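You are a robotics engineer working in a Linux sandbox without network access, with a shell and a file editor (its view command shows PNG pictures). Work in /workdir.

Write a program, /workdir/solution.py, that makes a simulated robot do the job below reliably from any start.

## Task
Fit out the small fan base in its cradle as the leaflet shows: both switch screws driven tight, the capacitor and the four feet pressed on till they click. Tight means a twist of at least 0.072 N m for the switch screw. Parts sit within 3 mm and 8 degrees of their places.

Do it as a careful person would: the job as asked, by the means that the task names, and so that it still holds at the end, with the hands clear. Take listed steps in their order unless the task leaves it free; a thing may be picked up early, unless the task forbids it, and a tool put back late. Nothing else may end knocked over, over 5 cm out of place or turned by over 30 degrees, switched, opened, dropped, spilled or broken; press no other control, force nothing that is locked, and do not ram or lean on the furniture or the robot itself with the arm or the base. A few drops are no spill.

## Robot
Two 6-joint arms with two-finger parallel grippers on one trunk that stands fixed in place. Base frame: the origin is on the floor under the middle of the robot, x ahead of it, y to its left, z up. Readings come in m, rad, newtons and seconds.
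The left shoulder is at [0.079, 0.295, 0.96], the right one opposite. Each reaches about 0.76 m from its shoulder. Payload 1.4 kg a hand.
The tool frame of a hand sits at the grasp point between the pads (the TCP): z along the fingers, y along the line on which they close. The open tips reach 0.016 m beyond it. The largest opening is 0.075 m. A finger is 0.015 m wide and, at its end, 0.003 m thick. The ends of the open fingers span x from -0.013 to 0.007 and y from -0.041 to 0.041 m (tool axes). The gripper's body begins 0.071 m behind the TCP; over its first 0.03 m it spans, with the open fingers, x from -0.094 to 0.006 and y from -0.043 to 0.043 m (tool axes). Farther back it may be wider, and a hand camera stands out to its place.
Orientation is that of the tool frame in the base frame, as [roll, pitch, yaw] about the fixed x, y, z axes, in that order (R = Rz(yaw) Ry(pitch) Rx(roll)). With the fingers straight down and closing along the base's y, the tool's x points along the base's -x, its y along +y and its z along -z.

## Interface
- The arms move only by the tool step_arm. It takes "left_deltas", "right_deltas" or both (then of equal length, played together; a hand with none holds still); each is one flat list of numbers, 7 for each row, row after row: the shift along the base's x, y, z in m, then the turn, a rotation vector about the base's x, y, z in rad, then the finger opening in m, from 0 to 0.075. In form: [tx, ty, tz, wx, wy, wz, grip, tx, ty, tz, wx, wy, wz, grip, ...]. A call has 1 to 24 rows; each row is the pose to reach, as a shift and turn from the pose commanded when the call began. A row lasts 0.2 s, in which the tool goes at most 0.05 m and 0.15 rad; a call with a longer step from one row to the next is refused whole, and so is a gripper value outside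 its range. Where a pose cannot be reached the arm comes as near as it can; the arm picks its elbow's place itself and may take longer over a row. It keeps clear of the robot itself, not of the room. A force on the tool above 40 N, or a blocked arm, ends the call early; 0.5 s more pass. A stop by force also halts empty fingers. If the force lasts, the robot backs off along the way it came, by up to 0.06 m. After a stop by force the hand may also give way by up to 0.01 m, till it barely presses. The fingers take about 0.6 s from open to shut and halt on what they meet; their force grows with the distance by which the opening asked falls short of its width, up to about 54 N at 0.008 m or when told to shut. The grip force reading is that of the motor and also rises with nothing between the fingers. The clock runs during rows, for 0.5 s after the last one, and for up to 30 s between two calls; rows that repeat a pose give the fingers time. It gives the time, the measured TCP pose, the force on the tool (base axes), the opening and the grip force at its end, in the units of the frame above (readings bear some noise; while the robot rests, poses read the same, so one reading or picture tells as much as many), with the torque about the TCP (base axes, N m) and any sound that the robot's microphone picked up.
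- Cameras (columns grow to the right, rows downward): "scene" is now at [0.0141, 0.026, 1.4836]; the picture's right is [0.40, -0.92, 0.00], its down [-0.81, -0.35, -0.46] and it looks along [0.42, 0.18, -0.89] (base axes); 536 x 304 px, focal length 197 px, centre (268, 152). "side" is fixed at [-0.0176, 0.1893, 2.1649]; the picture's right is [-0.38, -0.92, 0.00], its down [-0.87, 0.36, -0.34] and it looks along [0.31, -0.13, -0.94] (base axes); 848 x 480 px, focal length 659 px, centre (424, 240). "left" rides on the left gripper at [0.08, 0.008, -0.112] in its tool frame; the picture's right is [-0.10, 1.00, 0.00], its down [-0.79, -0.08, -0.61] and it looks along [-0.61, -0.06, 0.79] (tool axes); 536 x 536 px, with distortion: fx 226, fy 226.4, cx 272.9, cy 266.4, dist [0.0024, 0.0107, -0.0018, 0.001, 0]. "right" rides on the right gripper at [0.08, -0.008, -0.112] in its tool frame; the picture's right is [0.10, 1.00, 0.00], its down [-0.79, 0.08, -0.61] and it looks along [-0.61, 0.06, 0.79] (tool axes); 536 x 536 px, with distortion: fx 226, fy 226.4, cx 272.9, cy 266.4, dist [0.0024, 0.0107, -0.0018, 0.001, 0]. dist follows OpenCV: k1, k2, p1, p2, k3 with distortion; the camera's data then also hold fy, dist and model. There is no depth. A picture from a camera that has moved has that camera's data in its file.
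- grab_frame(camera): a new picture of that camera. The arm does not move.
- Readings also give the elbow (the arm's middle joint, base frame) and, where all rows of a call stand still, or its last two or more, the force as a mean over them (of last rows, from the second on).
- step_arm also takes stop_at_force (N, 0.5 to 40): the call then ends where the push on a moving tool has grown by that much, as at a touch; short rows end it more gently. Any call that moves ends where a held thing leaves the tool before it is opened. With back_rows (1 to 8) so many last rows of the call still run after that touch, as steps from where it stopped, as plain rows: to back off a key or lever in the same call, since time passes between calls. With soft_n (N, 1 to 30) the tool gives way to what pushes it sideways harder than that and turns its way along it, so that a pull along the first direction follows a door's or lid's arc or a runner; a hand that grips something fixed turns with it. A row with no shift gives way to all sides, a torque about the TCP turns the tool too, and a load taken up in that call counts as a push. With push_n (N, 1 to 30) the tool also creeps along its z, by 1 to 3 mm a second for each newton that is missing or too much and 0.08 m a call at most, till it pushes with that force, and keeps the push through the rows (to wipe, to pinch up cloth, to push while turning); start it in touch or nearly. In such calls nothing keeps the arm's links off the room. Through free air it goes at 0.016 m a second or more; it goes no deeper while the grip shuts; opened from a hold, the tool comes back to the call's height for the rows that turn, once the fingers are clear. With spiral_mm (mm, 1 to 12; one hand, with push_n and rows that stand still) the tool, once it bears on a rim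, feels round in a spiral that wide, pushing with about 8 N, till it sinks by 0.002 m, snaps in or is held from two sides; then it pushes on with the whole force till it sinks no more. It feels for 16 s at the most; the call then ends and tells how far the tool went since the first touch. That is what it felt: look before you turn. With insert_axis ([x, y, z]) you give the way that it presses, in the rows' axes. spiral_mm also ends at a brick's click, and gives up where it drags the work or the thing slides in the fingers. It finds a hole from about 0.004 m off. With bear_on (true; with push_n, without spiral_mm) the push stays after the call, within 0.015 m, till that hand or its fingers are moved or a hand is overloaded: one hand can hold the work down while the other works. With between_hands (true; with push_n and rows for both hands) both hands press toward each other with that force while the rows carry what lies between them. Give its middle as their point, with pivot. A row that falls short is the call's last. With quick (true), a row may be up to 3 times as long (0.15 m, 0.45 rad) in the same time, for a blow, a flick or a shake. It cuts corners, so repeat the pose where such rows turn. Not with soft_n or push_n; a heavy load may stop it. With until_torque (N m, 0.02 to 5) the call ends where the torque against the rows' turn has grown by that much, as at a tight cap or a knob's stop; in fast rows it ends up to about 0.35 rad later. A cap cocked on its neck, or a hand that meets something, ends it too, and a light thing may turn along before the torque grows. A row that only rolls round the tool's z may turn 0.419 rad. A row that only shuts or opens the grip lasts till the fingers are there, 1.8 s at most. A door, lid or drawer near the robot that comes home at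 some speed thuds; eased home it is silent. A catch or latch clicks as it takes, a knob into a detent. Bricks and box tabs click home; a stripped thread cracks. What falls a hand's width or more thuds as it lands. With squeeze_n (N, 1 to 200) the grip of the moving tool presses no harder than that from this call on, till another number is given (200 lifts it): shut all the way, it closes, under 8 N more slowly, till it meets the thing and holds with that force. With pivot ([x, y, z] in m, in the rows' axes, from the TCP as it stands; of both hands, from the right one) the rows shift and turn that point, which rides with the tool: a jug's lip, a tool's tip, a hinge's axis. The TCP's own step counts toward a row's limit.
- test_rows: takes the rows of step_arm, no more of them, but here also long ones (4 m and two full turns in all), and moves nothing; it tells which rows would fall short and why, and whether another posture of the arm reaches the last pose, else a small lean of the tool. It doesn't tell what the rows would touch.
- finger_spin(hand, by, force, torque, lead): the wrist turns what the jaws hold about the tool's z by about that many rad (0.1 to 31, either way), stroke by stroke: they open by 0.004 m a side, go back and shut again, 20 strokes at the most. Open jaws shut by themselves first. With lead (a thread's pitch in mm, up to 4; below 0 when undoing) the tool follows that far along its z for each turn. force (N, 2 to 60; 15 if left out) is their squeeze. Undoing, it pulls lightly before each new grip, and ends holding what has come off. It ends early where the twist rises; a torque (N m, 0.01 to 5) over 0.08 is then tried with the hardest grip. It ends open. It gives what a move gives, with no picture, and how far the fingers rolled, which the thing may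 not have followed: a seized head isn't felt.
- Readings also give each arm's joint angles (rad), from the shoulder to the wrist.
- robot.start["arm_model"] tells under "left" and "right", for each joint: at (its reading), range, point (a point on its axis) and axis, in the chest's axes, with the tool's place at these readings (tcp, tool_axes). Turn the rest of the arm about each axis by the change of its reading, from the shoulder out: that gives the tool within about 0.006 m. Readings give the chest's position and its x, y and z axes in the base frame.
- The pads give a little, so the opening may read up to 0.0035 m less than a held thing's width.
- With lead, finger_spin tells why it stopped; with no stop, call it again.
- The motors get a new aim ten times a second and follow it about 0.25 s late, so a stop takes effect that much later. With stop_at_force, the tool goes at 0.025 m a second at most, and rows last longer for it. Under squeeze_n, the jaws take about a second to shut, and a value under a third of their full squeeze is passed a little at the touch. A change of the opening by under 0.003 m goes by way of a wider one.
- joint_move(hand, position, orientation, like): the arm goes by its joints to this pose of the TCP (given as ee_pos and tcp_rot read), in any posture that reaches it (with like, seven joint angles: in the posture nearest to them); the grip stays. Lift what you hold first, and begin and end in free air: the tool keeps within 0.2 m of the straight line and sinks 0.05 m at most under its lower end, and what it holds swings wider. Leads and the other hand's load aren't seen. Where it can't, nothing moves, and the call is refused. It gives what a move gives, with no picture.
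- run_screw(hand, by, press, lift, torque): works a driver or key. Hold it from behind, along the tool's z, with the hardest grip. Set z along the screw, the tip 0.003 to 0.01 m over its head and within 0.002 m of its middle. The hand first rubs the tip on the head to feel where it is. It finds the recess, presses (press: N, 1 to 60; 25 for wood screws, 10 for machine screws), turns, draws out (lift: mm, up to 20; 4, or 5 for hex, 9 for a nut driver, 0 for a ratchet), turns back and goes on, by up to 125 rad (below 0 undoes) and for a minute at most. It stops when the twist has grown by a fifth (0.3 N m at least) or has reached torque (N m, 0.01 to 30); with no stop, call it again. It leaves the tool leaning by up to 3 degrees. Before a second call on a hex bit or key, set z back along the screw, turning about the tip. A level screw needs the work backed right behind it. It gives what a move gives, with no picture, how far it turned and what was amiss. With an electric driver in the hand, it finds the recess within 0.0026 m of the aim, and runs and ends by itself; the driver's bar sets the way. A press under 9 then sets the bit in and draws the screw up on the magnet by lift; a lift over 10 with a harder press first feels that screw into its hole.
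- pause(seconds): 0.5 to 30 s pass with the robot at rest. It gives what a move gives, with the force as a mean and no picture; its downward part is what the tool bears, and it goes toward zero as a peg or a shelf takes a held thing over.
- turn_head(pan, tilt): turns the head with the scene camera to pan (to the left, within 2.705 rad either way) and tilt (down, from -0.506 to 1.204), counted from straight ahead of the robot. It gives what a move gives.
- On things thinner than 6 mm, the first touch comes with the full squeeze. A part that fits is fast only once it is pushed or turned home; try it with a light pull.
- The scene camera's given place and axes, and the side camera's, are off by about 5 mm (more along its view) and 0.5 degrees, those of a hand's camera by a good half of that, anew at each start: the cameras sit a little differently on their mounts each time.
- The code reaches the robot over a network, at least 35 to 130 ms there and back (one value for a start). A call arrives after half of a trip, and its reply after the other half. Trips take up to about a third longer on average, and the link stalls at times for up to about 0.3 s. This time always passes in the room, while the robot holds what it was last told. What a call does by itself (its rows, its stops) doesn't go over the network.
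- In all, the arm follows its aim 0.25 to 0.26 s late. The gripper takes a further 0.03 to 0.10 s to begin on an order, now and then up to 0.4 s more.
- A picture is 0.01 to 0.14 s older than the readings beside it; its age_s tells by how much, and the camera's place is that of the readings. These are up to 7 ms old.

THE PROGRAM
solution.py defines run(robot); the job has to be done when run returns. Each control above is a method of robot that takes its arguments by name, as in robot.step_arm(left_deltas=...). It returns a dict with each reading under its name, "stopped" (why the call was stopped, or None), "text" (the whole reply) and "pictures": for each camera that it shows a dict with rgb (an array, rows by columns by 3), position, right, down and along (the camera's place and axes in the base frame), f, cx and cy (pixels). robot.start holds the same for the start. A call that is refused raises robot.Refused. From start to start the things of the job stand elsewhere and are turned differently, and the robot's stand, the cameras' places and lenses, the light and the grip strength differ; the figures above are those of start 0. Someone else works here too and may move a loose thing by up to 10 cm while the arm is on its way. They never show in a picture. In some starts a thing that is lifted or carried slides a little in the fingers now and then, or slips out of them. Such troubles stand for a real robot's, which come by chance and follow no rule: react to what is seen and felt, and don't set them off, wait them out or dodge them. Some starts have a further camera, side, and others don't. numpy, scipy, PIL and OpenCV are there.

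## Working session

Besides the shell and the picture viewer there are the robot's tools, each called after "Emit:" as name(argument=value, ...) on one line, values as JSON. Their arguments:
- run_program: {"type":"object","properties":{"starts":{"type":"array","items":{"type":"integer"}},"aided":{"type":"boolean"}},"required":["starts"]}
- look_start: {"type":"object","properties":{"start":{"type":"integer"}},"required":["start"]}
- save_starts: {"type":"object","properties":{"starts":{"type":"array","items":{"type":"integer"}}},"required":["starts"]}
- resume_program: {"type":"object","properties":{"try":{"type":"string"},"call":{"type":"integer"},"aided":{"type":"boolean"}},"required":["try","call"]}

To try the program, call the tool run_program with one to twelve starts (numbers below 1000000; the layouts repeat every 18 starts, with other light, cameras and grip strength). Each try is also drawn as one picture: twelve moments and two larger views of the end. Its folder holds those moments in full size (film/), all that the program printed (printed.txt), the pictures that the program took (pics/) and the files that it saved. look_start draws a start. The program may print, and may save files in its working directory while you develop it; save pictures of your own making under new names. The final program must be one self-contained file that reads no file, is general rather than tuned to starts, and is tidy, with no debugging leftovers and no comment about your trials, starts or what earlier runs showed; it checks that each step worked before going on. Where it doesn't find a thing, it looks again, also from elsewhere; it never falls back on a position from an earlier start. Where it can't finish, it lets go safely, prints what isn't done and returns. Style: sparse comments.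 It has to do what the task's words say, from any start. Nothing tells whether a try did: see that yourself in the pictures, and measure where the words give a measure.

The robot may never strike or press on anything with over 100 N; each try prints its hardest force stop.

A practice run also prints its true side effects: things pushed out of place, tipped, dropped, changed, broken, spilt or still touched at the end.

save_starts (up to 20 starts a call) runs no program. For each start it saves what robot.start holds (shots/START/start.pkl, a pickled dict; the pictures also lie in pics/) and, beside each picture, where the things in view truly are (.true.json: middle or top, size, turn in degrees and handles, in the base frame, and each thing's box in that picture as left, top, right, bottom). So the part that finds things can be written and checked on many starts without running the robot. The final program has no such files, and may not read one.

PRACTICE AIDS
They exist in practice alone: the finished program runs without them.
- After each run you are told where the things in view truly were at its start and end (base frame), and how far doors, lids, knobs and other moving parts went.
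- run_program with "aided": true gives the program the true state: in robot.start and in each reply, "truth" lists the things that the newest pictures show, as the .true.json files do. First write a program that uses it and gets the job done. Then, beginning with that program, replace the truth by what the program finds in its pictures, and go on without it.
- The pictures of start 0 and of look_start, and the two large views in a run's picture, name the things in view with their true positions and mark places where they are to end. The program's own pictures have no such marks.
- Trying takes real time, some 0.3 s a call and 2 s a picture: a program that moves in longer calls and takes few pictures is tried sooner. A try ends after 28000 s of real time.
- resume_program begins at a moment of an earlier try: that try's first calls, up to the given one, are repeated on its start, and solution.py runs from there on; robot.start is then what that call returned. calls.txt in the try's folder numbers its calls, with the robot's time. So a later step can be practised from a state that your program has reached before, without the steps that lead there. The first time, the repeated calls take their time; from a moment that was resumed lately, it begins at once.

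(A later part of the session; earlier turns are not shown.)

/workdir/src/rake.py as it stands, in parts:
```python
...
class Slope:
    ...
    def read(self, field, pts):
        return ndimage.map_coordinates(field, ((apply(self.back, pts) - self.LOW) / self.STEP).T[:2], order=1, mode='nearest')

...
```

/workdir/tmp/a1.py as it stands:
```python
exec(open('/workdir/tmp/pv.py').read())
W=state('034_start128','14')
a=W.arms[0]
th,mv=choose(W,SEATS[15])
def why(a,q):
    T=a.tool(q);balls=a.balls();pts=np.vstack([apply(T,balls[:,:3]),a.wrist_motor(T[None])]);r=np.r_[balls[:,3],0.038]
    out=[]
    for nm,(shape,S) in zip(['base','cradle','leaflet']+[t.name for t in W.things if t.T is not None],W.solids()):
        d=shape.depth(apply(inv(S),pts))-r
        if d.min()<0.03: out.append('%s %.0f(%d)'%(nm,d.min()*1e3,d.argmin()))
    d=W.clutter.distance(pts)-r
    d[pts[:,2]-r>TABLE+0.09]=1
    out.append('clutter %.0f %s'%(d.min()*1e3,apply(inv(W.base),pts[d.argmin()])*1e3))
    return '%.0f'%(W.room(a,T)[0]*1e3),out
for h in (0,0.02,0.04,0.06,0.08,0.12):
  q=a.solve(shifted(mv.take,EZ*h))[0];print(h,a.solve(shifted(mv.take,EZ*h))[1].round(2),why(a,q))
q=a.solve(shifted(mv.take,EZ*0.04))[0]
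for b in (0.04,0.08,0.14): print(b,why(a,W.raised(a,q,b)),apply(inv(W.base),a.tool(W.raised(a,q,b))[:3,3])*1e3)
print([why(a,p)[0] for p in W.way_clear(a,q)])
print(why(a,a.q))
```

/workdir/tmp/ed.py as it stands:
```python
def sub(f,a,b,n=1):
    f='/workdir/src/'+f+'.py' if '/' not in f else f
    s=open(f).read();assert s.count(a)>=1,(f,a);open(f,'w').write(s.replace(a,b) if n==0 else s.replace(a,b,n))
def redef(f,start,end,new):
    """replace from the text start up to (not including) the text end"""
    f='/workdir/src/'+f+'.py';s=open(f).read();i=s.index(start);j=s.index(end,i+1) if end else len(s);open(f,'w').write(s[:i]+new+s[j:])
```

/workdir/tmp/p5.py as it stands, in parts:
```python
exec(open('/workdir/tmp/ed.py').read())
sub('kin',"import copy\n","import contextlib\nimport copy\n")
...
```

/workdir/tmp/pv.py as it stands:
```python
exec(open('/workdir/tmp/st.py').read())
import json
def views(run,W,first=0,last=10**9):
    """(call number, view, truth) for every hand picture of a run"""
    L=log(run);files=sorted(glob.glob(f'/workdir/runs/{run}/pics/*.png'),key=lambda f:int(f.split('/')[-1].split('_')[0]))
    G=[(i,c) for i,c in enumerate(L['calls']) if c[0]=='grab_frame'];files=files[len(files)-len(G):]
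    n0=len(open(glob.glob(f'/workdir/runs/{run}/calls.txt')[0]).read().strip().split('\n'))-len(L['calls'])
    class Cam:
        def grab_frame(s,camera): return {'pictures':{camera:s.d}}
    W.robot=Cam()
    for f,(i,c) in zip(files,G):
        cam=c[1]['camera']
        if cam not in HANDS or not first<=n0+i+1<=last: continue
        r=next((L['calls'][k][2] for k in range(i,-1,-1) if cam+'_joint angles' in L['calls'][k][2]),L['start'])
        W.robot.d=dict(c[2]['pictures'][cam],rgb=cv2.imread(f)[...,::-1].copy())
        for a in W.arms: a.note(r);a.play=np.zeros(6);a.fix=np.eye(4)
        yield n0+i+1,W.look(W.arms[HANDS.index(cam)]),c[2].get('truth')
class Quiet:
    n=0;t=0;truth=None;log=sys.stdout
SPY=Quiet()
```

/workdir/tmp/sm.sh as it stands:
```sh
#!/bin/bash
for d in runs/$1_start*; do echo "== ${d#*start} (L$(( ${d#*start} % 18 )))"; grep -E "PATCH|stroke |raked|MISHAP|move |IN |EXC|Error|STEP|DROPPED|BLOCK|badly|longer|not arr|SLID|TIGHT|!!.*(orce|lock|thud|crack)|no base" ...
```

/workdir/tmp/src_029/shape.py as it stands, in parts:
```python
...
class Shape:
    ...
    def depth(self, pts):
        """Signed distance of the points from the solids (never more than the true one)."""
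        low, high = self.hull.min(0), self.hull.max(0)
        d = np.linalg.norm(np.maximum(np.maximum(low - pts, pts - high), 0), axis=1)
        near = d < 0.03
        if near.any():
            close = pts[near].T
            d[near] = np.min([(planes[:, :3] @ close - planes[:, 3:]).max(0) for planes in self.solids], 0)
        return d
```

```bash
cd /workdir; cat > tmp/f.py <<'E'
exec(open('/workdir/tmp/ed.py').read())
sub('shape',"near = d < 0.03","near = d < (0.03 if len(self.solids) > 1 else 0.1)")
E
python tmp/f.py; python tmp/a1.py | tail -12; cut -c1-150 runs/034_start135/log.txt | awk '$1>=1737 && $1<=1892' | grep -v "^.*  dip\|shaken" | head -60; cut -c1-190 runs/034_start135/log.txt | awk '$1>=47 && $1<=96'
```

```text
0 0.54 ('2', ['base 19(129)', 'cradle 14(101)', 'leaflet 16(172)', 'foot 20(135)', 'foot 2(7)', 'plate 27(191)', 'clutter 297 [ 93.7 192.2  45.3]'])
0.02 0.52 ('11', ['base 19(129)', 'cradle 16(85)', 'leaflet 27(172)', 'foot 27(123)', 'foot 11(7)', 'plate 29(129)', 'clutter 297 [ 93.7 192.2  65.3]'])
0.04 0.48 ('21', ['cradle 21(75)', 'clutter 299 [ 93.7 192.2  85.3]'])
0.06 0.42 ('23', ['cradle 23(27)', 'clutter 317 [101.2 182.   79.4]'])
0.08 0.37 ('38', ['clutter 1000 [139.5  63.3 100.4]'])
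0.12 0.25 ('61', ['clutter 1000 [139.5  63.3 140.4]'])
0.04 ('38', ['clutter 1000 [139.5  63.3 100.4]']) [127.   77.3 110. ]
0.08 ('61', ['clutter 1000 [139.5  63.3 140.4]']) [127.   77.3 150. ]
0.14 ('88', ['clutter 1000 [139.5  63.3 200.4]']) [127.   77.3 210. ]
['21', '42']
('19', ['foot 19(2)', 'clutter 1000 [-62.8  66.2 111.8]'])
1737 1769s IN switch attempt 0
1741 1773s check switch share 0.92 n 228 base 0.98 [-0.2  0.4  0.2  4.5 18.9 -1.4] TRUE [11, 2, 0] tilt 0
1741 1773s STEP 4 real 76 s
1741 1773s CHECKPOINT 4
1741 1773s move screw left cost 1.0 tilt 0 None 0.0 
1741 1773s winding
1741 1773s move screw left cost 1.0 tilt 0 None 0.0 
1743 1787s confirm screw share 1.15 lead 21.5 base 0.00 [-0.24 -0.12 -0.05]
1749 1792s take screw left q2 1.89 slack 24 room 12 off 0.2 n 1 [ -0.1   0.    0.   -4.2 -10.4   2.9] gap 7.7 of 9.0 share 1.17 base 0.00
1751 1794s gauge share 0.85 n 33 base 0.00 [ 0.  -0.2  0.   1.6 -0.4 -0. ]
1764 1806s  feel [ 9.7 -5.1  1.7] xyz [-3.5 -1.8  7. ] base 0.95 TRUE [8, 0, 7] tilt 1
1766 1807s  feel [ 9.9 -4.8  1.9] xyz [-3.5 -1.8  7. ] base 0.95 TRUE [8, 0, 7] tilt 1
1776 1814s  aim 0.3 n 4 q2 2.03 [ 1.2  1.5 10.9] aside [0. 0.]
1785 1822s  stuck [ 0.1  9.  -0.3] xyz [-0.7 -1.   4.3] base 0.95 TRUE [10, 1, 4] tilt 2
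1789 1825s  aim 0.9 n 1 q2 2.01 [ 0.9  1.8 10.8] aside [0. 0.]
1798 1834s  stuck [-2.4  6.9 -1.1] xyz [-1.1 -0.8  4.3] base 0.94 TRUE [10, 1, 4] tilt 2
1802 1836s  aim 0.9 n 1 q2 2.02 [ 0.2  1.7 10. ] aside [-0.46  0.19]
1811 1845s  stuck [-0.6  7.3  1.1] xyz [-1.3 -0.5  4.3] base 0.94 TRUE [10, 1, 4] tilt 1
1815 1848s  aim 0.6 n 1 q2 2.02 [ 1.4  0.9 10.6] aside [ 0.5 -0.5]
1824 1856s  stuck [-3.8 12.3  1.4] xyz [-0.5 -1.5  4.3] base 0.95 TRUE [10, 0, 4] tilt 2
1828 1859s  aim 0.5 n 1 q2 2.02 [0.6 1.8 9.9] aside [-0.33  0.8 ]
1837 1868s  stuck [-1.8  6.7  2. ] xyz [-1.1 -0.4  4.4] base 0.94 TRUE [10, 1, 4] tilt 1
1841 1876s gauge share 0.73 n 26 base 0.00 [ 0.04  0.04  0.02 -0.48 -0.32  0.  ]
1857 1891s  feel [ 2.4 -3.4 -1.3] xyz [-3.3 -1.7  7.1] base 0.95 TRUE [8, 0, 7] tilt 1
1859 1892s  feel [ 2.6 -2.7 -1.4] xyz [-3.3 -1.6  7.1] base 0.94 TRUE [8, 0, 7] tilt 1
1871 1900s  aim 0.7 n 5 q2 2.03 [ 1.   1.7 11.1] aside [0. 0.]
1880 1908s  stuck [-1.9  4.8 -3.6] xyz [-0.8 -0.8  4.4] base 0.95 TRUE [10, 1, 4] tilt 1
1884 1911s  aim 0.9 n 1 q2 2.02 [ 1.   2.1 10.4] aside [0.19 0.46]
1888 1915s IN screw attempt 6
1892 1919s check screw share 0.75 n 36 base 0.96 [-0.  -0.   0.3 -0.1 -4.2 -0. ] TRUE [11, 2, 0] tilt 0
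1892 1919s STEP 5 real 418 s
1892 1919s CHECKPOINT 5
1892 1919s move screw left cost 1.1 tilt 6 None 0.0 
1892 1919s winding
1892 1919s move screw left cost 1.3 tilt 12 None 0.0 
1892 1919s winding
1892 1919s move screw left cost 1.5 tilt 6 None 0.0 
1892 1919s winding
1892 1919s move screw left cost 1.6 tilt 6 None 0.0 
1892 1919s winding
1892 1919s move screw left cost 3.5 tilt 18 None 0.0 
1892 1919s winding
1892 1919s move screw left cost 4.0 tilt 24 None 0.0 
1892 1919s winding
1892 1919s move screw left cost 4.7 tilt 42 None 0.0 
1892 1919s winding
1892 1919s move screw left cost 5.1 tilt 12 None 0.0 
1892 1919s winding
1892 1919s move screw left cost 5.1 tilt 12 None 0.0 
1892 1919s winding
1892 1919s move screw left cost 5.5 tilt 0 None 0.0 
1892 1919s winding
1892 1919s move screw left cost 6.3 tilt 0 None 0.0 
1892 1919s winding
1892 1919s move screw left cost 7.7 tilt 30 None 0.0 
1892 1919s winding
1892 1919s EXC the screw does not go in
1892 1919s STEP 6 real 61 s
1892 1919s CHECKPOINT 6
1892 1919s direct left 29.999999999999993 0.082 [21.6 -8.4]
48 123s search [('foot', 0, 8.9), ('white key', 0, 8.4), ('screw', 0, 7.2), ('grommet', 0, 6.5), ('yellow key', 0, 5.9), ('screw', 0, 5.5), ('terminal', 0, 4.3), ('driver', 0, 1.4)] missing 
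48 123s screw ways 0 score 91 lead 6.9 [0. 0. 1.] [([0.395, 0.263, 0.748], 43.0, 0)]
48 123s screw ways 0 score 100 lead 26.5 [0. 0. 1.] [([0.395, 0.263, 0.748], 43.0, 0)]
48 123s CHECKPOINT survey
48 123s stroke yellow key right cost 2.2 [104.8  20.  -45.    8.6   3.2   1.  -19. ] ['yellow key']
48 123s move switch left cost 0.2 tilt 12 None 0.0 
51 148s confirm switch share 0.94 presence 0.99 base 0.94 [-0.06 -0.24  0.07]
59 156s take switch left q2 2.38 slack 24 room 12 off 0.8 n 2 [  0.4  -0.6   1.   -1.3 -14.6   1. ] gap 26.9 of 27.3 share 0.97 base 0.97
61 157s gauge share 0.94 n 187 base 0.92 [-0.   0.   0.  -6.3  1.  -1.3]
70 170s set down [-0.18  0.56  0.98] [0.45 0.22 0.75] [([0.465, 0.22, 0.751], -15.0, 0)]
70 170s move switch left cost 0.1 tilt 12 None 0.0 
72 174s confirm switch share 0.89 presence 0.98 base 0.00 [-2.9 -0.4 -0.3]
85 183s take switch left q2 1.03 slack 24 room 6 off 1.0 n 4 [ 0.3  0.1  1.4 -2.8 -4.5  4.3] gap 27.0 of 27.3 share 0.95 base 0.00
87 185s gauge share 0.97 n 185 base 0.00 [-0.1  0.2  0.  -1.8  4.8 -0.4]
95 195s set down [-5.5  3.5 -0.4] [0.46 0.22 0.75] [([0.476, 0.223, 0.751], -45.0, 0)]
95 195s move switch left cost 0.1 tilt 12 None 0.0 
```

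```bash
cd /workdir; cat src/rake.py
```

```text
# ---------------------------------------------------------------- raking far parts within reach

# the far end of the switch's flange; z runs up the switch and x points away from the hand
BLADE = pose(np.c_[-EZ, EX, -EY], (0, 0.069, 0.0015))


def grip_cost(bench, thing):
    return min((grip_costs(bench, arm, thing, thing.T, 0.009)[0] + thing.kind.grips[2]).min() for arm in bench.arms)


class Slope:
    """How far a part has to slide from each place, round the other things, to where it is easily gripped."""
    STEP, LOW, CELLS = 0.005, np.array([-0.2, -0.3, 0.004]), (76, 120, 1)

    def __init__(self, bench, thing):
        self.thing, self.back = thing, inv(bench.base)
        size = thing.shape.ball[3] if thing.kind.round else 0.8 * np.linalg.norm(thing.skin[:, :2] - thing.at[:2], axis=1).max()
        grid = apply(bench.base, np.indices(self.CELLS).reshape(3, -1).T * self.STEP + self.LOW)
        room = [shape.depth(apply(inv(T), grid + EZ * z)) - 0.006 * (shape in (SCREW, FOOT))
                for shape, T in bench.solids() if T is not thing.T and shape is not SWITCH for z in (0, 0.01)]
        self.room = np.minimum(np.min(room, 0), bench.clutter.distance(grid)).reshape(self.CELLS[:2]) - size
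        away = np.min([np.linalg.norm(grid[:, :2] - arm.root[:2], axis=1) for arm in bench.arms], 0).reshape(self.room.shape)
        wall = beyond_wall(apply(self.back, grid)).reshape(self.room.shape) - size
        toll = self.STEP * (1 + 1.5 * np.clip(1 - self.room / 0.012, 0, 9) ** 2 + 30 * np.maximum(0, away - 0.68) + 30 * np.maximum(0, 0.035 - wall))
        self.way = 8 * (np.maximum(0, away - 0.54) + np.maximum(0, 0.04 - wall) + np.maximum(0, 0.015 - self.room))
        for _ in range(90):
            self.way = np.minimum.reduce([self.way] + [ndimage.minimum_filter(self.way, footprint=near) + toll * length for near, length in
                                                       ((ndimage.generate_binary_structure(2, 1), 1), (np.ones((3, 3)), 1.4))])
        self.left = self.read(self.way, [thing.at])[0]

    def read(self, field, pts):
        return ndimage.map_coordinates(field, ((apply(self.back, pts) - self.LOW) / self.STEP).T[:2], order=1, mode='nearest')

    def ways(self):
        """Straight slides that help: the direction, the lengths that are free, and what is left after each."""
        at, lengths = self.thing.at, np.arange(0, 0.051 if self.thing.kind.round else 0.071, 0.01)
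        for angle in np.arange(24) * math.pi / 12:
            line = at + np.outer(lengths, (math.cos(angle), math.sin(angle), 0))
            room, left = self.read(self.room, line), self.read(self.way, line)
            n = np.cumprod(room > min(0, room[0] - 0.002)).sum()
            if left[:n].min() < left[0] - 0.006:
                n = left[:n].argmin() + 1
                yield angle, lengths[:n], left[:n] - left[0]


class Stroke:
    """The blade is let down at the start, and goes along the way: over the gap to the thing, and then on by the length."""

    def __init__(self, cost, thing, start, way, gap, length):
        self.cost, self.thing, self.start, self.way, self.gap, self.length = cost, thing, start, way, gap, length


def best_stroke(bench, arm, held, slope):
    """The best way to push or pull the part with the switch held so; None if there is none."""
    thing, switch = slope.thing, next(t for t in bench.things if t.shape is SWITCH)
    G, best, hull = inv(held @ BLADE), None, apply(thing.T, thing.shape.hull)
    pts = apply(held, SWITCH.skin)
    balls = np.vstack([hand_balls(27, arm.side), np.c_[pts, np.zeros(len(pts))]])
    saved, switch.T = switch.T, None
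    for angle, lengths, gains in slope.ways():
        way, starts, costs, gaps = np.array([math.cos(angle), math.sin(angle), 0]), [], [], []
        for pulled, skew, lean, aside in itertools.product((0, 1), np.radians(np.arange(-45, 46, 15)), (-0.45, -0.3, -0.15, 0, 0.15), (0, -0.005, 0.005)):
            turn = flat(0, 0, 0, angle + skew + math.pi * pulled)
            ahead = turn[:3, 0] * (1 - 2 * pulled)
            behind = np.max((thing.at - hull) @ ahead + (hull[:, 2] - TABLE) * np.maximum(0, lean * (2 * pulled - 1)))
            gap = 0.007 + 0.013 * (pulled and hull[:, 2].max() > TABLE + 0.02)
            at = np.r_[thing.at[:2], TABLE] + turn[:3, 1] * aside - (ahead + way) / (1 + ahead @ way) * behind - way * gap
            starts.append(pose(turn[:3, :3] @ rot(-EY * lean), at))
            costs.append((skew / 0.45) ** 2 + (lean / 0.4) ** 2 + (aside / 0.006) ** 2)
            gaps.append(gap)
        starts, costs, gaps = np.array(starts), np.array(costs), np.array(gaps)
        # the way down, and then along, a little above the bench
        moves = np.array([[EZ * 0.045, EZ * 0.022, EZ * 0.006] + [EZ * 0.006 + way * (gap + s) for s in lengths] for gap in gaps])
        tools = np.repeat((starts @ G)[:, None], moves.shape[1], 1)
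        tools[..., :3, 3] += moves
        q, spare = arm.reach(tools.reshape(-1, 4, 4))
        ok = np.cumprod(spare.reshape(tools.shape[:2]) > 0.04, 1) > 0
        ok[~ok[:, 4]] = False
        room = np.zeros(ok.shape)
        for k in range(ok.shape[1]):
            if ok[:, k].any():
                room[ok[:, k], k] = bench.room(arm, tools[ok[:, k], k], balls, but=thing if k > 2 else None, alone=True)
                ok[:, k:] &= room[:, k:k + 1] > 0.002
        tight = np.maximum.accumulate(3 * np.maximum(0, 1 - room / 0.006) ** 2 + 6 * np.maximum(0, 0.85 - q[:, 2].reshape(ok.shape)) ** 2, 1)
        total = np.where(ok[:, 3:] & (gains < -0.006), costs[:, None] + tight[:, 3:] + np.maximum(gains, -0.08) * 100, np.inf)
        k, n = np.unravel_index(total.argmin(), total.shape)
        if total[k, n] < (best.cost if best else np.inf):
            best = Stroke(total[k, n], thing, starts[k], way, gaps[k], lengths[n])
            best.dbg = (math.degrees(wrap(angle - yaw_of(bench.base))), lengths[n] * 1e3, math.degrees(wrap(yaw_of(starts[k]) - angle)), -math.degrees(math.asin(-starts[k][2, 0])), costs[k], tight[k, 3 + n], gains[n] * 1e3)
    switch.T = saved
    return best


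def rake(bench, arm, stroke):
    """Make the stroke, and find the part again."""
    switch, thing, way = arm.load, stroke.thing, stroke.way

    def tool(height, along=0.0):
        return shifted(stroke.start, EZ * height + way * along) @ inv(switch.held @ BLADE)

    def tip():
        return (switch.held @ BLADE)[:3, 3]

    def blade(tag=None):
        view = watch_load(bench.look(arm))
        at = apply(arm.tool(), tip()) - stroke.start[:3, 3]
        if tag:
            say(tag, 'along %.0f aside %.1f z %.1f' % (at @ way * 1e3, at @ np.cross(EZ, way) * 1e3, at[2] * 1e3), 'base %.2f' % view.share, tru(thing.name.split()[-1], thing.at), tru('switch'),
                pic=(view, SWITCH, view.load) if tag != ' draw' else None)
        return at

    def watched(height):
        blade()
        return tool(height)

    bench.park(arm.partner)
    if not bench.travel(arm, arm.solve(tool(0.045))[0]):
        return
    arm.follow([arm.solve(watched(0.035))[0]], pace=0.3)
    aim(arm, lambda: watched(0.028), tip(), 0.004, 2.5, 60, 100, 5)
    arm.follow([arm.solve(tool(0.01))[0]], pace=0.3)
    aim(arm, lambda: watched(0), tip(), 0.006, 2.5, 60, 100, 5)
    arm.dip(blade(' over')[2] + 0.001)
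    stops = np.linspace(0, stroke.gap + stroke.length, int((stroke.gap + stroke.length) / 0.02) + 2)
    pull, at = way * 0.5 - EZ * 0.8, blade(' down')
    for start, stop in zip(stops, stops[1:]):
        arm.shake([arm.solve(tool(0, s))[0] for s in (start, stop, stop)], [0.9] * 8, pull, tip())
        at = blade(' draw')
        pull -= np.clip(60 * (at - way * stop), -0.4, 0.4) * (1, 1, at[2] > 0.002)
    clear = arm.solve(shifted(arm.tool(), EZ * 0.006 - way * 0.005))[0]
    arm.follow([clear, bench.raised(arm, clear, 0.02), bench.raised(arm, clear, 0.04)], pace=0.3)
    recover(bench, thing, thing.at + way * (at @ way - stroke.gap))
    say('raked', thing.name, thing.rest, apply(inv(bench.base), thing.at)[:2] * 1e3, thing.at, tru(thing.name.split()[-1], thing.at))


def fetch_rake(bench, arm, switch, costs):
    goals = [(costs if other is arm else costs + np.inf, [None] * len(costs), np.zeros(len(costs))) for other in bench.arms]
    for _ in range(6):
        seek_lost(bench, SEATS[4:5])
        move = next_move(bench, switch, goals)
        if move is None or move.rest is not None:
            carry_out(bench, switch, move or any_move(bench, switch))
        else:
            bench.park(arm.partner)
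            if take(bench, move, switch):
                return


def gather(bench, seats):
    """Draw the parts for these seats to where a hand can grip them, if none can where they lie. The switch serves as a rake."""
    switch = next(t for t in bench.things if t.shape is SWITCH)
    G, _, own = switch.kind.grips
    B = inv(BLADE) @ G
    costs = np.where((B[:, 2, 3] > 0.1) & (B[:, 1, 1] > 0.9) & (B[:, 0, 2] > 0), ((B[:, 2, 2] + 0.25) / 0.15) ** 2, np.inf)
    usual, holder = inv(G[(costs + own).argmin()]), None
    far = [t for t in bench.things if t is not switch and not t.fitted and any(t.name == seat.name for seat in SEATS)]
    tries = dict.fromkeys(far, 0)

    def strokes(things):
        return [(stroke.cost + 3 * (arm is not holder) + 10 * slope.left, arm, stroke) for slope in [Slope(bench, t) for t in things]
                for arm in bench.arms for stroke in [best_stroke(bench, arm, switch.held if arm is holder else usual, slope)] if stroke]

    for _ in range(24):
        seek_lost(bench, [*seats, SEATS[4]])
        for arm in bench.arms:
            arm.fix = np.eye(4)
        far = [t for t in far if t.T is not None and tries[t] < 10 and grip_cost(bench, t) > (5 if tries[t] else 7)]
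        due = [t for t in far if any(t.name == seat.name for seat in seats)]
        options = due and (strokes(due) or strokes([t for t in far if t not in due]))
        if not options:
            break
        _, arm, stroke = min(options, key=lambda option: option[0])
        say('stroke', stroke.thing.name, arm.name, 'cost %.1f' % stroke.cost, np.array(stroke.dbg), [t.name for t in far])
        tries[stroke.thing] += 1
        try:
            if arm is holder:
                rake(bench, arm, stroke)
            else:
                lay_down(bench, holder)
                fetch_rake(bench, arm, switch, costs)
        except Dropped:
            look_for_dropped(bench, next(arm for arm in bench.arms if arm.load))
        except Missing:
            lay_down(bench, next((arm for arm in bench.arms if arm.load), None))
        holder = next((arm for arm in bench.arms if arm.load), None)
    lay_down(bench, holder)


def lay_down(bench, arm):
    thing = arm and arm.load
    if thing and not put_aside(bench, arm):
        recover(bench, thing, thing.at)
```

```bash
cd /workdir; f(){ cut -c1-130 runs/034_start$1/log.txt | awk -v a=$2 -v b=$3 '$1>=a && $1<=b' | grep -E "$4" | sed -E 's/ base [0-9.]+//; s/  +/ /g; s/^([0-9]+) [0-9]+s/\1/'; }; f 127 387 723 "stuck|take|gauge|IN|set down|feel|check|move" ; echo;  f 129 521 753 "stuck|take|gauge|IN|set down|feel|check|move"; grep -n "SCREW\b" src/parts.py src/kinds.py | head; grep -n "^SWITCH" -A6 src/parts.py
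```

```text
387 check screw share 0.89 n 36 [-0. 0.2 1.7 -9.6 -2.2 0. ] TRUE [4, 5, 0] tilt 0
387 CHECKPOINT 5
387 move screw left cost 2.1 tilt 24 None 0.0 
412 take screw left q2 0.98 slack 24 room 10 off 0.9 n 8 [ 0.2 -0. -0.8 -12.2 0.4 5. ] gap 7.7 of 9.0 share 1.19 base
414 gauge share 0.76 n 34 [-1.8 -0.4 -0.9 14.8 0.3 -6.6]
437 feel [-19.9 6.2 -25.1] xyz [-3.9 -1.5 5.8] TRUE [0, 9, 7] tilt 2
439 feel [-19.7 5.5 -25.2] xyz [-3.9 -1.5 5.8] TRUE [0, 9, 7] tilt 2
450 stuck [ 2.3 7.3 -3.2] xyz [-0.2 -0.2 7.2] TRUE [4, 8, 7] tilt 1
473 stuck [-0.2 4.8 1.1] xyz [-0.4 -0. 7.2] TRUE [4, 9, 7] tilt 1
482 stuck [ 5.1 -1. 5.4] xyz [ 0.6 -0.7 7.3] TRUE [5, 8, 7] tilt 1
499 stuck [ 7.7 3.2 -1.5] xyz [-0.3 0.8 7.3] TRUE [4, 9, 7] tilt 1
503 gauge share 0.68 n 34 [ 0. 0. 0. 1.8 -0.2 -0.8]
522 feel [-20.2 6.2 -3.8] xyz [-4.1 -0.9 7.1] TRUE [0, 8, 7] tilt 1
524 feel [-23.6 9.1 -3.9] xyz [-4. -1. 7.] TRUE [0, 8, 7] tilt 1
539 stuck [2.5 9.5 5.2] xyz [-0.3 -0. 7.4] TRUE [4, 8, 7] tilt 0
552 stuck [-0.9 5.9 2.5] xyz [-0.1 0.7 7.4] TRUE [4, 9, 7] tilt 0
575 stuck [ -0.8 0.8 -15.6] xyz [-0.1 -0.6 7.3] TRUE [4, 8, 7] tilt 1
596 stuck [5.3 1.5 0.8] xyz [ 1.7 -0.3 7.1] TRUE [6, 8, 7] tilt 1
609 stuck [ 1.3 -1.1 -1.3] xyz [-0.6 -0.1 7.3] TRUE [4, 8, 7] tilt 1
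626 stuck [-3.3 6.8 4. ] xyz [ 1.5 -0.7 7.4] TRUE [6, 8, 7] tilt 0
641 stuck [ 3.3 3.9 -3.9] xyz [-1. 0.7 7.1] TRUE [3, 9, 7] tilt 1
652 set down [-2.3 0.5 0.3] [0.42 0.42 0.75] [([0.414, 0.422, 0.748], -88.0, 0)]
652 move screw left cost 1.8 tilt 18 None 0.0 
666 take screw left q2 1.99 slack 24 room 12 off 0.9 n 4 [-0.1 -0.4 0.6 14.9 3.6 1.8] gap 7.7 of 9.0 share 1.11
668 gauge share 0.78 n 37 [ 0.13 -0.15 0.07 -0.61 -0.08 0.19]
689 feel [-13.8 3.4 6.7] xyz [-4.4 -2.5 5.5] TRUE [0, 4, 8] tilt 1
691 feel [-14.8 3.4 6.5] xyz [-4.5 -2.3 5.1] TRUE [-1, 4, 7] tilt 1
717 IN screw attempt 1
721 check screw share 0.54 n 39 [ 0.1 -0. 2.7 1.6 6.7 0. ] TRUE [5, 5, 0] tilt 0
723 check screw share 0.75 n 36 [-0. -0. -0.6 2.1 0.5 -0. ] TRUE [5, 5, 0] tilt 0
723 CHECKPOINT 6

521 check switch share 0.87 n 230 [ 0.2 0.3 1.1 2.3 -5.3 1.7] TRUE [-12, 6, 0] tilt 0
521 CHECKPOINT 4
521 move screw left cost 2.5 tilt 24 None 0.0 
530 take screw left q2 0.88 slack 24 room 12 off 0.6 n 1 [ 0.4 0.1 -0.1 12.1 -3.6 -11.4] gap 7.6 of 9.0 share 1.17 base
532 gauge share 0.75 n 32 [-2. -0. -1.1 2.6 -0. -1.2]
550 feel [ 5. 4.1 19.4] xyz [-3.9 1.2 6.9] TRUE [-18, 3, 7] tilt 0
552 feel [ 8.1 4.4 19.4] xyz [-3.9 1.1 7. ] TRUE [-18, 3, 7] tilt 1
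563 stuck [-3. 3.6 -4.8] xyz [-0. -0.3 7.2] TRUE [-14, 2, 7] tilt 0
576 stuck [-0.7 3.4 2.9] xyz [-0.1 -0.2 7.3] TRUE [-14, 3, 7] tilt 0
585 stuck [-3.1 4. 3.9] xyz [-0.6 0. 7.1] TRUE [-15, 3, 7] tilt 0
594 stuck [4.2 2.3 3.6] xyz [ 0.4 -0.3 7.3] TRUE [-14, 3, 7] tilt 0
603 stuck [-4.9 -0.5 1.9] xyz [-0.1 0.5 7.3] TRUE [-14, 3, 7] tilt 0
608 gauge share 0.73 n 33 [ 0.1 -0. 0. 1.8 -0.1 -0.8]
622 feel [11.4 7.8 6.7] xyz [-3.9 0.7 7.2] TRUE [-18, 4, 7] tilt 1
624 feel [11.7 7.3 6.7] xyz [-3.9 0.7 7.2] TRUE [-18, 4, 7] tilt 1
639 stuck [-3.4 4.3 5.6] xyz [ 0.4 -0. 7.3] TRUE [-14, 3, 7] tilt 0
650 stuck [ 1.9 3.6 -2.8] xyz [0.3 0.3 7.4] TRUE [-14, 3, 7] tilt 0
659 stuck [-1.7 9.3 -2.6] xyz [-0.1 -0.9 7.3] TRUE [-14, 2, 7] tilt 0
672 stuck [-1.2 4.6 5.8] xyz [0.8 0.1 7.3] TRUE [-13, 3, 7] tilt 0
681 stuck [1.2 4.3 5.7] xyz [-0.7 0.6 7.1] TRUE [-15, 3, 7] tilt 0
692 stuck [ 2.4 4.4 -11.9] xyz [ 1.2 -0.1 7.4] TRUE [-13, 3, 7] tilt 0
699 stuck [-1.3 6.6 -4. ] xyz [-1. 0.7 7.1] TRUE [-15, 4, 7] tilt 0
710 set down [-0.8 1.4 -0.6] [0.38 0.09 0.75] [([0.36, 0.1, 0.748], -128.0, 0)]
710 move screw left cost 0.9 tilt 0 None 0.0 
720 take screw left q2 1.90 slack 24 room 12 off 1.0 n 2 [ -0.1 0.6 0.6 -11.7 8.2 0.9] gap 7.6 of 9.0 share 1.04 bas
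722 gauge share 0.61 n 23 [ 0.3 0.4 0.2 -7.2 -0.2 -0.1]
739 feel [18.8 -3.1 -9.1] xyz [-4.2 1.4 7.2] TRUE [-16, 8, 7] tilt 0
741 feel [19.2 -3.2 -9.3] xyz [-4.2 1.4 7.3] TRUE [-16, 8, 7] tilt 0
749 IN screw attempt 0
753 check screw share 0.81 n 36 [-0.1 -0.1 -1.8 3.4 -9.5 0. ] TRUE [-12, 7, 0] tilt 0
753 CHECKPOINT 5
753 move screw right cost 2.6 tilt 30 None 0.0 
src/parts.py:124:SCREW = turned(1, SCREW_PROFILE, 16)
src/kinds.py:68:    'screw': Kind(SCREW, GREY, -0.15, 24, [((0, 0, 13.2), EY, 9, (0, 1.1), 0)], (1, 2, 3.5, 5), [(0, 80, 0), (0, 180, 0)]),
```

```bash
cd /workdir; for s in 126 127 128 129 130 131 132 133 134 135 136 137; do awk -v s=$s '/take screw/{t=1;split($0,a,"q2 ");q=substr(a[2],1,4)} t&&/ gauge /{g=$1" "$5" n"$7" ";sub(/.*\[/,"[");g=g $0;t=0;w=1} w&&/IN screw|set down|EXC/{print s,q,g,$3,$4,$6;w=0}' runs/034_start$s/log.txt | sed -E 's/  +/ /g'; done | cut -c1-100; cat > tmp/mont.py <<'E'
import sys,cv2,numpy as np,glob
ims=[]
for a in sys.argv[2:]:
    s,c=a.split(':')
    for f in sorted(glob.glob(f'/workdir/runs/{sys.argv[1]}_start{s}/dbg_{int(c):04d}_*.jpg')):
        im=cv2.imread(f);cv2.putText(im,s,(3,290),0,0.5,(0,255,255),1);ims.append(im)
n=min(4,len(ims))
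while len(ims)%n: ims.append(ims[0]*0)
cv2.imwrite('/workdir/tmp/v.png',np.vstack([np.hstack(ims[i:i+n]) for i in range(0,len(ims),n)]))
E
python tmp/mont.py 034 127:414 127:439 127:473 127:668 129:532 129:552 129:576 129:722
```

```text
126 1.57 487 0.80 n15 [-1.5 -0.3 -0.9 0.2 -0.1 0.2] set down 4.1
126 0.74 632 0.76 n38 [ 0.6 -0.3 0.4 2.1 -0.3 -1.9] IN screw 0
127 1.06 349 0.75 n32 [ 0.1 -0.4 0.1 3.8 -0.4 -0. ] IN screw 0
127 0.98 414 0.76 n34 [-1.8 -0.4 -0.9 14.8 0.3 -6.6] set down 0.5
127 1.99 668 0.78 n37 [ 0.13 -0.15 0.07 -0.61 -0.08 0.19] IN screw 1
128 1.44 219 0.92 n26 [-0.1 0.1 -0.1 -3.1 -0.7 -0. ] IN screw 0
128 1.19 259 0.83 n23 [-0.1 -0. -0.1 3.7 -0.2 -0. ] IN screw 0
129 0.88 532 0.75 n32 [-2. -0. -1.1 2.6 -0. -1.2] set down 1.4
129 1.90 722 0.61 n23 [ 0.3 0.4 0.2 -7.2 -0.2 -0.1] IN screw 0
129 1.24 767 0.75 n40 [ 0.5 0.1 0.2 -1.1 -0.5 0.6] IN screw 0
130 0.75 451 0.97 n33 [ 0. -0.5 0. 8. -1. 0.1] IN screw 0
130 2.31 499 0.70 n40 [ 0.4 -0.1 0.2 2.9 -0.1 -1.7] IN screw 0
131 1.64 370 0.83 n24 [ 0.04 -0.12 0.03 -0. -0.4 0. ] IN screw 0
131 1.73 430 0.88 n42 [ 0.4 0.1 0.2 4.7 -0.3 -3.5] IN screw 0
132 0.85 549 0.78 n27 [-1.7 0.3 -0.9 -9. -1. 5. ] set down 2.
132 0.86 947 0.52 n33 [ 0.5 0. 0.3 -6.1 -0.1 18.3] set down -0.5
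132 1.73 1013 0.83 n24 [ -2.1 0.2 -1.6 -2. -0.2 -10.1] set down 3.3
132 1.73 1034 0.67 n24 [ -1.8 -0. -1.3 -8.2 -0.6 -40. ] set down 2.3
132 2.07 1058 0.85 n13 [-1. 0.4 -0.6 -0.7 0. -0.5] set down -3.3
133 1.13 476 0.78 n23 [ 0.08 -0.1 0.05 -0.63 -0.4 -0.01] IN screw 0
134 1.89 243 0.96 n26 [-0.2 -0.2 -0.1 4.1 -0.9 -0. ] IN screw 1
134 1.73 302 0.75 n24 [-1.6 -0.2 -1.2 10. -0.1 45.3] set down -0.5
134 1.58 333 1.00 n13 [-0.23 -0.01 -0.16 0.13 -0.19 0.09] set down -1.
134 1.82 352 0.88 n24 [-0.2 -0.1 -0.1 2.5 -0.6 -0. ] IN screw 0
135 1.89 1751 0.85 n33 [ 0. -0.2 0. 1.6 -0.4 -0. ] IN screw 6
136 0.91 455 0.70 n43 [ 0.4 0.2 0.2 -5.6 0.2 4.1] IN screw 0
136 1.93 515 0.82 n39 [ 0.6 -0. 0.3 10.2 0. -7.6] IN screw 0
137 2.13 387 0.69 n26 [ 0.1 0. 0.1 -2.3 -0.2 0. ] IN screw 0
137 0.97 440 0.61 n38 [ 0.41 0.13 0.22 0.35 0.03 -0.16] IN screw 0
```

View /workdir/tmp/v.png

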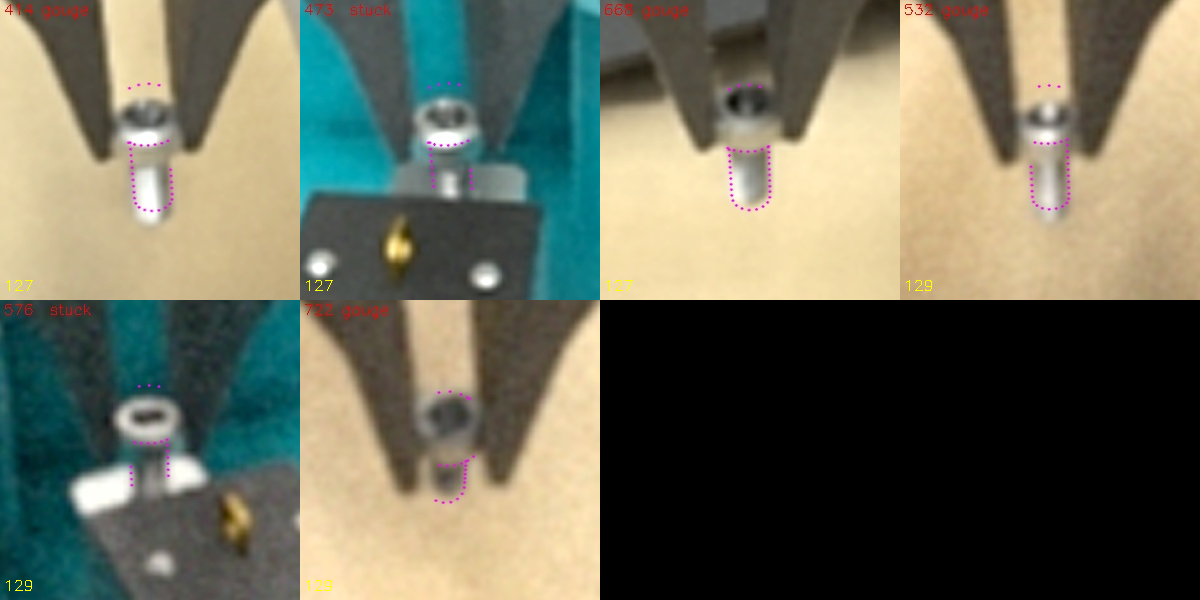

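```bash
cd /workdir; cat > tmp/lg.sh <<'E'
#!/bin/bash
# batch start first last pattern
cut -c1-${W:-140} runs/$1_start$2/log.txt | awk -v a=$3 -v b=$4 '$1+0>=a && $1+0<=b' | grep -E "${5:-.}" | grep -v CHECKPOINT | sed -E 's/ base [0-9.]+//; s/  +/ /g; s/^([0-9]+) [0-9]+s/\1/; s/\[ /[/g; s/ \]/]/g'
E
chmod +x tmp/lg.sh; P="stuck|take|gauge|IN|set down|check|SLID|no click"; tmp/lg.sh 034 126 1236 1399 "$P"; echo; tmp/lg.sh 034 129 2272 2379 "$P"; echo; tmp/lg.sh 034 131 1919 2052 "$P"; echo; tmp/lg.sh 034 137 1923 2119 "$P"
```

```text
1248 take foot right q2 1.12 slack 24 room 11 off 0.6 n 2 [-0.3 -0. 0.7 4.8 -9.1 -0.4] gap 18.4 of 20.0 share 0.90
1250 gauge share 0.99 n 77 [0. 0.1 0.1 -3.3 1.2 3.7]
1281 stuck [0.4 -6.8 -10.8] xyz [0.3 0.9 10.9] TRUE [-1, -3, 11] tilt 1
1283 SLID share 0.79 was 0.42 n 81 [0.3 -0. 0.7 -3.4 11.1 3.8]
1304 stuck [3. -0.5 -7.8] xyz [-0.7 0.2 10.4] TRUE [-2, -4, 11] tilt 1
1317 stuck [0.3 -6.8 -1.1] xyz [0.2 0.5 10.8] TRUE [0, -3, 11] tilt 1
1328 stuck [-1.6 -8.5 -4.4] xyz [0.6 -0.3 11.2] TRUE [0, -4, 11] tilt 1
1338 SLID share 0.92 was 0.55 n 66 [0.2 0. 0.6 3.4 17.9 -4.2]
1341 stuck [1.8 -6.8 2.2] xyz [-0.1 1.2 10.5] TRUE [-1, -3, 11] tilt 2
1345 gauge share 0.87 n 79 [-0.05 -0.05 0.07 0.39 0.28 -0.46]
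1374 stuck [1. -7.7 0.1] xyz [0.4 0.9 10.5] TRUE [1, -2, 10] tilt 2
1380 SLID share 0.79 was 0.48 n 80 [0.4 0. 0.6 -2.5 -2.2 3.]
1396 IN foot attempt 6

2290 take foot right q2 1.35 slack 24 room 11 off 0.7 n 5 [0.6 -0.1 0.5 -11.5 1.3 -2.3] gap 18.4 of 20.0 share 0.90
2292 gauge share 0.92 n 76 [-0.4 -0. -0.2 -5.4 0.1 4.8]
2325 stuck [-1. -9.8 -3.8] xyz [1.2 0.9 10.6] TRUE [-12, 7, 10] tilt 1
2337 SLID share 0.76 was 0.44 n 63 [0.5 0. 0.7 3.7 -5.9 -3.3]
2338 stuck [-10.7 -12.3 3.] xyz [1.2 0. 10.4] TRUE [-12, 7, 11] tilt 1
2351 stuck [-8. -6.1 1.5] xyz [0.5 0.3 10.6] TRUE [-12, 7, 10] tilt 0
2366 stuck [-10.5 -6.9 -2.2] xyz [0.9 -0.5 10.9] TRUE [-11, 6, 10] tilt 1
2376 IN foot attempt 4

1929 take foot right q2 1.81 slack 24 room 12 off 0.6 n 2 [0.4 0.5 -0.3 -0.1 6.8 -3.9] gap 18.5 of 20.0 share 0.93
1931 gauge share 0.96 n 78 [-0.5 0.1 -0.2 1.5 -2.2 -1.7]
1962 stuck [-6.2 -16.1 -2.4] xyz [0.9 1.6 11.] TRUE [2, -1, 11] tilt 1
1975 stuck [-3.7 -8.7 -8.5] xyz [0.7 1. 11.1] TRUE [2, -2, 11] tilt 1
1984 stuck [-3. -7.5 -8.1] xyz [-0.4 0.1 11.3] TRUE [1, -3, 11] tilt 1
1990 SLID share 0.96 was 0.59 n 76 [0.3 -0.2 0.9 -2.8 -2.3 3.]
1995 stuck [-1.5 -4.4 -9.6] xyz [0.4 0. 10.4] TRUE [2, -3, 10] tilt 1
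2008 stuck [4. -5.4 -3.4] xyz [-0.7 1.3 10.7] TRUE [1, -2, 10] tilt 0
2012 gauge share 0.92 n 75 [0.4 0.4 0.2 8. 0.2 -8.7]
2037 stuck [3.7 -6.4 17.5] xyz [0.8 0.5 11.] TRUE [3, -2, 10] tilt 1
2049 SLID share 1.00 was 0.66 n 32 [0.43 -0.07 0.38 -0.67 0.18 0.73]
2049 IN foot attempt 6

1923 set down [-1.3 -1.8 -2.1] [0.39 0.48 0.75] [([0.384, 0.48, 0.748], 154.0, 58)]
1937 take foot left q2 1.12 slack 24 room 8 off 0.9 n 4 [0.9 -0.6 0.1 1.5 -24.5 0.2] gap 18.7 of 20.0 share 0.57
1939 gauge share 0.95 n 73 [-0.4 0. -0.3 31.5 -1.9 -19.3]
1960 SLID share 0.93 was 0.45 n 73 [0.1 -0. 1.3 -3.7 -7.4 1.9]
1983 stuck [2.8 6.8 -11.5] xyz [-0.1 -0.3 9.9] TRUE [-6, 10, 10] tilt 1
2026 gauge share 0.97 n 74 [0. -0.2 0.1 -14.7 2.5 8.9]
2101 no click [-53.4 40.3 -43.5] xyz [0.9 -1.5 -0.5] TRUE [-5, 8, 0] tilt 3
2101 IN foot attempt 7
```

```bash
cd /workdir; tmp/lg.sh 034 126 1250 1304; tmp/lg.sh 034 126 1374 1399; echo; tmp/lg.sh 034 137 1939 2000;  tmp/lg.sh 034 137 2080 2119; grep -n "FOOT" src/parts.py | head -5; grep -n "'foot'" src/kinds.py
```

```text
1250 gauge share 0.99 n 77 [0. 0.1 0.1 -3.3 1.2 3.7]
1262 feel [0.4 7.1 -0.8] xyz [-1.9 3.3 10.] TRUE [-5, -2, 10] tilt 0
1264 feel [1.4 3.4 -2.] xyz [-1.3 3.4 10.2] TRUE [-4, -2, 10] tilt 0
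1276 aim 0.9 n 5 q2 0.81 [0.3 0. 13.4] aside [0. 0.]
1278 dip [-5. -0. -28.8] xyz [-0.1 -0.1 10.9] TRUE [-2, -4, 11] tilt 1
1280 shaken [0.1 -6.8 -10.8] xyz [0.4 0.9 10.9] TRUE [-1, -3, 11] tilt 1
1281 stuck [0.4 -6.8 -10.8] xyz [0.3 0.9 10.9] TRUE [-1, -3, 11] tilt 1
1283 SLID share 0.79 was 0.42 n 81 [0.3 -0. 0.7 -3.4 11.1 3.8]
1299 aim 0.9 n 8 q2 0.79 [0.2 0.4 14.1] aside [0. 0.]
1301 dip [0. 20.1 -14.5] xyz [-0.6 0.1 10.1] TRUE [-2, -4, 10] tilt 0
1303 shaken [1.6 -0.4 -8.6] xyz [-0.4 0.5 10.2] TRUE [-2, -4, 11] tilt 1
1304 stuck [3. -0.5 -7.8] xyz [-0.7 0.2 10.4] TRUE [-2, -4, 11] tilt 1
1374 stuck [1. -7.7 0.1] xyz [0.4 0.9 10.5] TRUE [1, -2, 10] tilt 2
1380 SLID share 0.79 was 0.48 n 80 [0.4 0. 0.6 -2.5 -2.2 3.]
1392 aim 0.3 n 8 q2 0.86 [0.9 1. 15.] aside [0.19 0.46]
1394 dip [-0. 1.1 2.7] xyz [0.2 0.7 6.1] TRUE [1, -2, 6] tilt 2
1395 !! step_arm heard: snap
1396 shaken [-2.3 -4.8 1.7] xyz [0.32 0.6 -0.84] TRUE [1, -2, -1] tilt 1
1396 IN foot attempt 6
1399 STEP 13 real 434 s
1399 move foot left cost 0.7 tilt 18 None 0.0 

1939 gauge share 0.95 n 73 [-0.4 0. -0.3 31.5 -1.9 -19.3]
1956 feel [-12.5 17.3 -12.1] xyz [4.4 1.5 8.1] TRUE [-3, 14, 10] tilt 1
1958 feel [-13.3 17.7 -11.8] xyz [5.4 1.3 8.] TRUE [-2, 14, 10] tilt 1
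1960 SLID share 0.93 was 0.45 n 73 [0.1 -0. 1.3 -3.7 -7.4 1.9]
1976 aim 3.7 n 8 q2 0.83 [3.5 -1. 19.4] aside [0. 0.]
1978 aim 1.0 n 0 q2 0.95 [0.4 -0.5 14.1] aside [0. 0.]
1980 dip [-4.7 18.2 -11.6] xyz [-0.3 -0.4 9.9] TRUE [-6, 10, 10] tilt 1
1982 shaken [2.3 7. -11.] xyz [-0.1 -0.1 10.] TRUE [-6, 10, 10] tilt 1
1983 stuck [2.8 6.8 -11.5] xyz [-0.1 -0.3 9.9] TRUE [-6, 10, 10] tilt 1
2095 aim 2.5 n 8 q2 0.83 [1.9 -1.1 19.1] aside [-0.5 -0.5]
2097 dip [-39.4 20.4 -46.9] xyz [-0.05 -0.32 0.93] TRUE [-5, 8, 0] tilt 2
2098 push 6 0
2099 push 10 0
2100 push 14 0
2101 no click [-53.4 40.3 -43.5] xyz [0.9 -1.5 -0.5] TRUE [-5, 8, 0] tilt 3
2101 IN foot attempt 7
2104 push home foot left cost 0.6 tilt 30
2109 !! step_arm heard: snap
2117 !! step_arm left hand out of reach, approached as far as the arm can: row 1 (row 1: joint 4 at its end (1 is at the shoulder); 
2119 STEP 13 real 649 s
2119 move foot left cost 0.3 tilt 12 None 0.0 
122:FOOT = turned(1.5, [(0, 6), (11.5, 6), (11.5, 20), (21, 20), (24, 16.5)]).mark(disc(16.7, n=24), 24).done()
78:    'foot': Kind(FOOT, GREY, -0.2, 24, [((0, 0, 16.2), EY, 20, (0, 4.7), 0)], (-2, -0.5, 1, 2.5, 6), [(0, 58.7, 0), (0, 90, 0), (0, 180, 0)]),
86:NUMBER = {'screw': 2, 'foot': 4}
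88:KINDS['screw'].ease, KINDS['foot'].ease, KINDS['plate'].ease = 0.9, 1.1, 1.1
```

```bash
cd /workdir; tmp/lg.sh 034 133 460 647 | grep -v "search\|winding" | head -50; echo; tmp/lg.sh 034 126 424 612 | grep -v winding | head -50
```

```text
460 check switch share 0.98 n 212 [0.1 -0. 0.7 -8.6 10.8 -4.9] TRUE [9, -3, 0] tilt 0
460 STEP 4 real 136 s
460 move screw left cost 1.8 tilt 0 None 0.0 
462 confirm screw share 1.07 lead 25.2 [-0.09 -0.91 -0.1]
474 take screw left q2 1.13 slack 24 room 12 off 0.9 n 4 [0.9 0.2 0.3 -0.3 22.8 -3.6] gap 8.0 of 9.0 share 1.08
476 gauge share 0.78 n 23 [0.08 -0.1 0.05 -0.63 -0.4 -0.01]
493 feel [-19.9 5.9 31.7] xyz [-2.8 1.8 5.5] TRUE [6, 0, 7] tilt 1
495 feel [-20.6 6.1 31.5] xyz [-2.8 1.8 5.5] TRUE [6, 0, 7] tilt 2
511 aim 0.9 n 7 q2 0.78 [0.9 -0.4 9.5] aside [0. 0.]
513 dip [-14.1 -0.8 -21.7] xyz [-0.34 -0.05 0.02] TRUE [8, -3, 0] tilt 0
513 IN screw attempt 0
517 check screw share 0.63 n 38 [0.3 0.3 6. -8.9 19.3 -0.] TRUE [9, -3, 0] tilt 0
519 check screw share 1.00 n 36 [-0.1 -0.3 3.3 10.3 -3.2 0.] TRUE [9, -3, 0] tilt 0
521 check screw share 0.72 n 36 [-0.1 0.6 3.5 -36.6 -7. -0.1] TRUE [9, -3, 0] tilt 0
521 near seat screw share 0.80 n 76 [0.1 -0.9 5. -20.6 -24.7 0.1]
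521 move screw left cost 2.1 tilt 17 None 0.0 
523 confirm screw share 0.63 lead -36.9 [-3.6 -5.6 0.]
606 EXC the screw is not to be found
606 STEP 5 real 396 s
647 EXC the screw is not to be found
647 STEP 6 real 118 s
647 first right 70.0 0.1 [33.9 -21.1]

424 search [] missing []
424 screw ways 1 score 97 lead 8.6 [-0.49 -0.85 0.17] [([0.51, 0.013, 0.743], 164.0, 78)]
424 raked screw 1 [-54.5 -128.2] [0.51 0.01 0.74] [([0.51, 0.013, 0.743], 164.0, 78)]
435 set down [-2.5 -0.4 -0.] [0.43 0.01 0.75] [([0.43, 0.005, 0.751], -60.0, 0)]
435 STEP L real 830 s
435 move switch left cost 0.6 tilt 0 None 0.0 
438 confirm switch share 0.93 presence 0.98 [3.3 -1. 0.]
449 take switch left q2 0.85 slack 24 room 6 off 0.9 n 3 [0.4 -0.3 1.2 4.1 5.8 -3.4] gap 27.2 of 27.3 share 0.90
451 gauge share 0.93 n 190 [-0.2 0. -0.2 -5.3 1.1 3.]
458 aim 0.9 n 1 q2 1.05 [0.9 0.4 11.7] aside [0. 0.]
460 dip [-3.4 -11.9 0.8] xyz [-0.24 0.14 0.92] TRUE [0, -2, 1] tilt 1
460 IN switch attempt 0
464 check switch share 0.95 n 238 [0.3 0.2 1.5 11.1 -4.4 -1.4] TRUE [0, -2, 0] tilt 0
464 STEP 4 real 88 s
464 move screw right cost 13.5 tilt 44 0 0.0 
470 confirm screw share 0.92 lead 7.5 [-1.3 0.8 -0.]
485 take screw right q2 1.57 slack 9 room 4 off 0.9 n 4 [-0.7 -0. -0.3 10.7 5.6 -4.] gap 7.6 of 9.0 share 0.20
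487 gauge share 0.80 n 15 [-1.5 -0.3 -0.9 0.2 -0.1 0.2]
501 set down [4.1 1.3 10.5] [0.44 -0.24 0.75] [([0.452, -0.24, 0.743], -20.0, 78)]
501 move screw right cost 3.2 tilt 6 0 0.0 
504 confirm screw share 0.40 lead -25.6 [6.9 -0.2 0.3]
504 search [('screw', 0, 5.3)] missing []
504 screw ways 1 score 12 lead 5.9 [-0.7 0.7 0.17] [([0.452, -0.24, 0.743], -20.0, 78)]
506 screw ways 1 score 97 lead 8.5 [-0.95 -0.25 0.17] [([0.452, -0.24, 0.743], -20.0, 78)]
506 move screw right cost 3.3 tilt 9 None 0.0 rough
508 confirm screw share 0.71 lead -14.1 [7.7 -15.8 1.4]
508 search [('screw', 1, 0.2)] missing []
510 search [] missing ['screw']
512 search [] missing ['screw']
514 search [] missing ['screw']
516 search [] missing ['screw']
518 search [] missing ['screw']
520 search [] missing ['screw']
523 search [] missing ['screw']
526 search [] missing ['screw']
529 search [] missing ['screw']
532 search [] missing ['screw']
534 search [] missing ['screw']
536 search [] missing ['screw']
540 search [] missing ['screw']
543 search [] missing ['screw']
546 search [] missing ['screw']
550 search [] missing ['screw']
550 search [] missing ['screw']
552 search [] missing ['screw']
554 search [] missing ['screw']
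556 search [] missing ['screw']
558 search [] missing ['screw']
560 search [] missing ['screw']
563 search [] missing ['screw']
```

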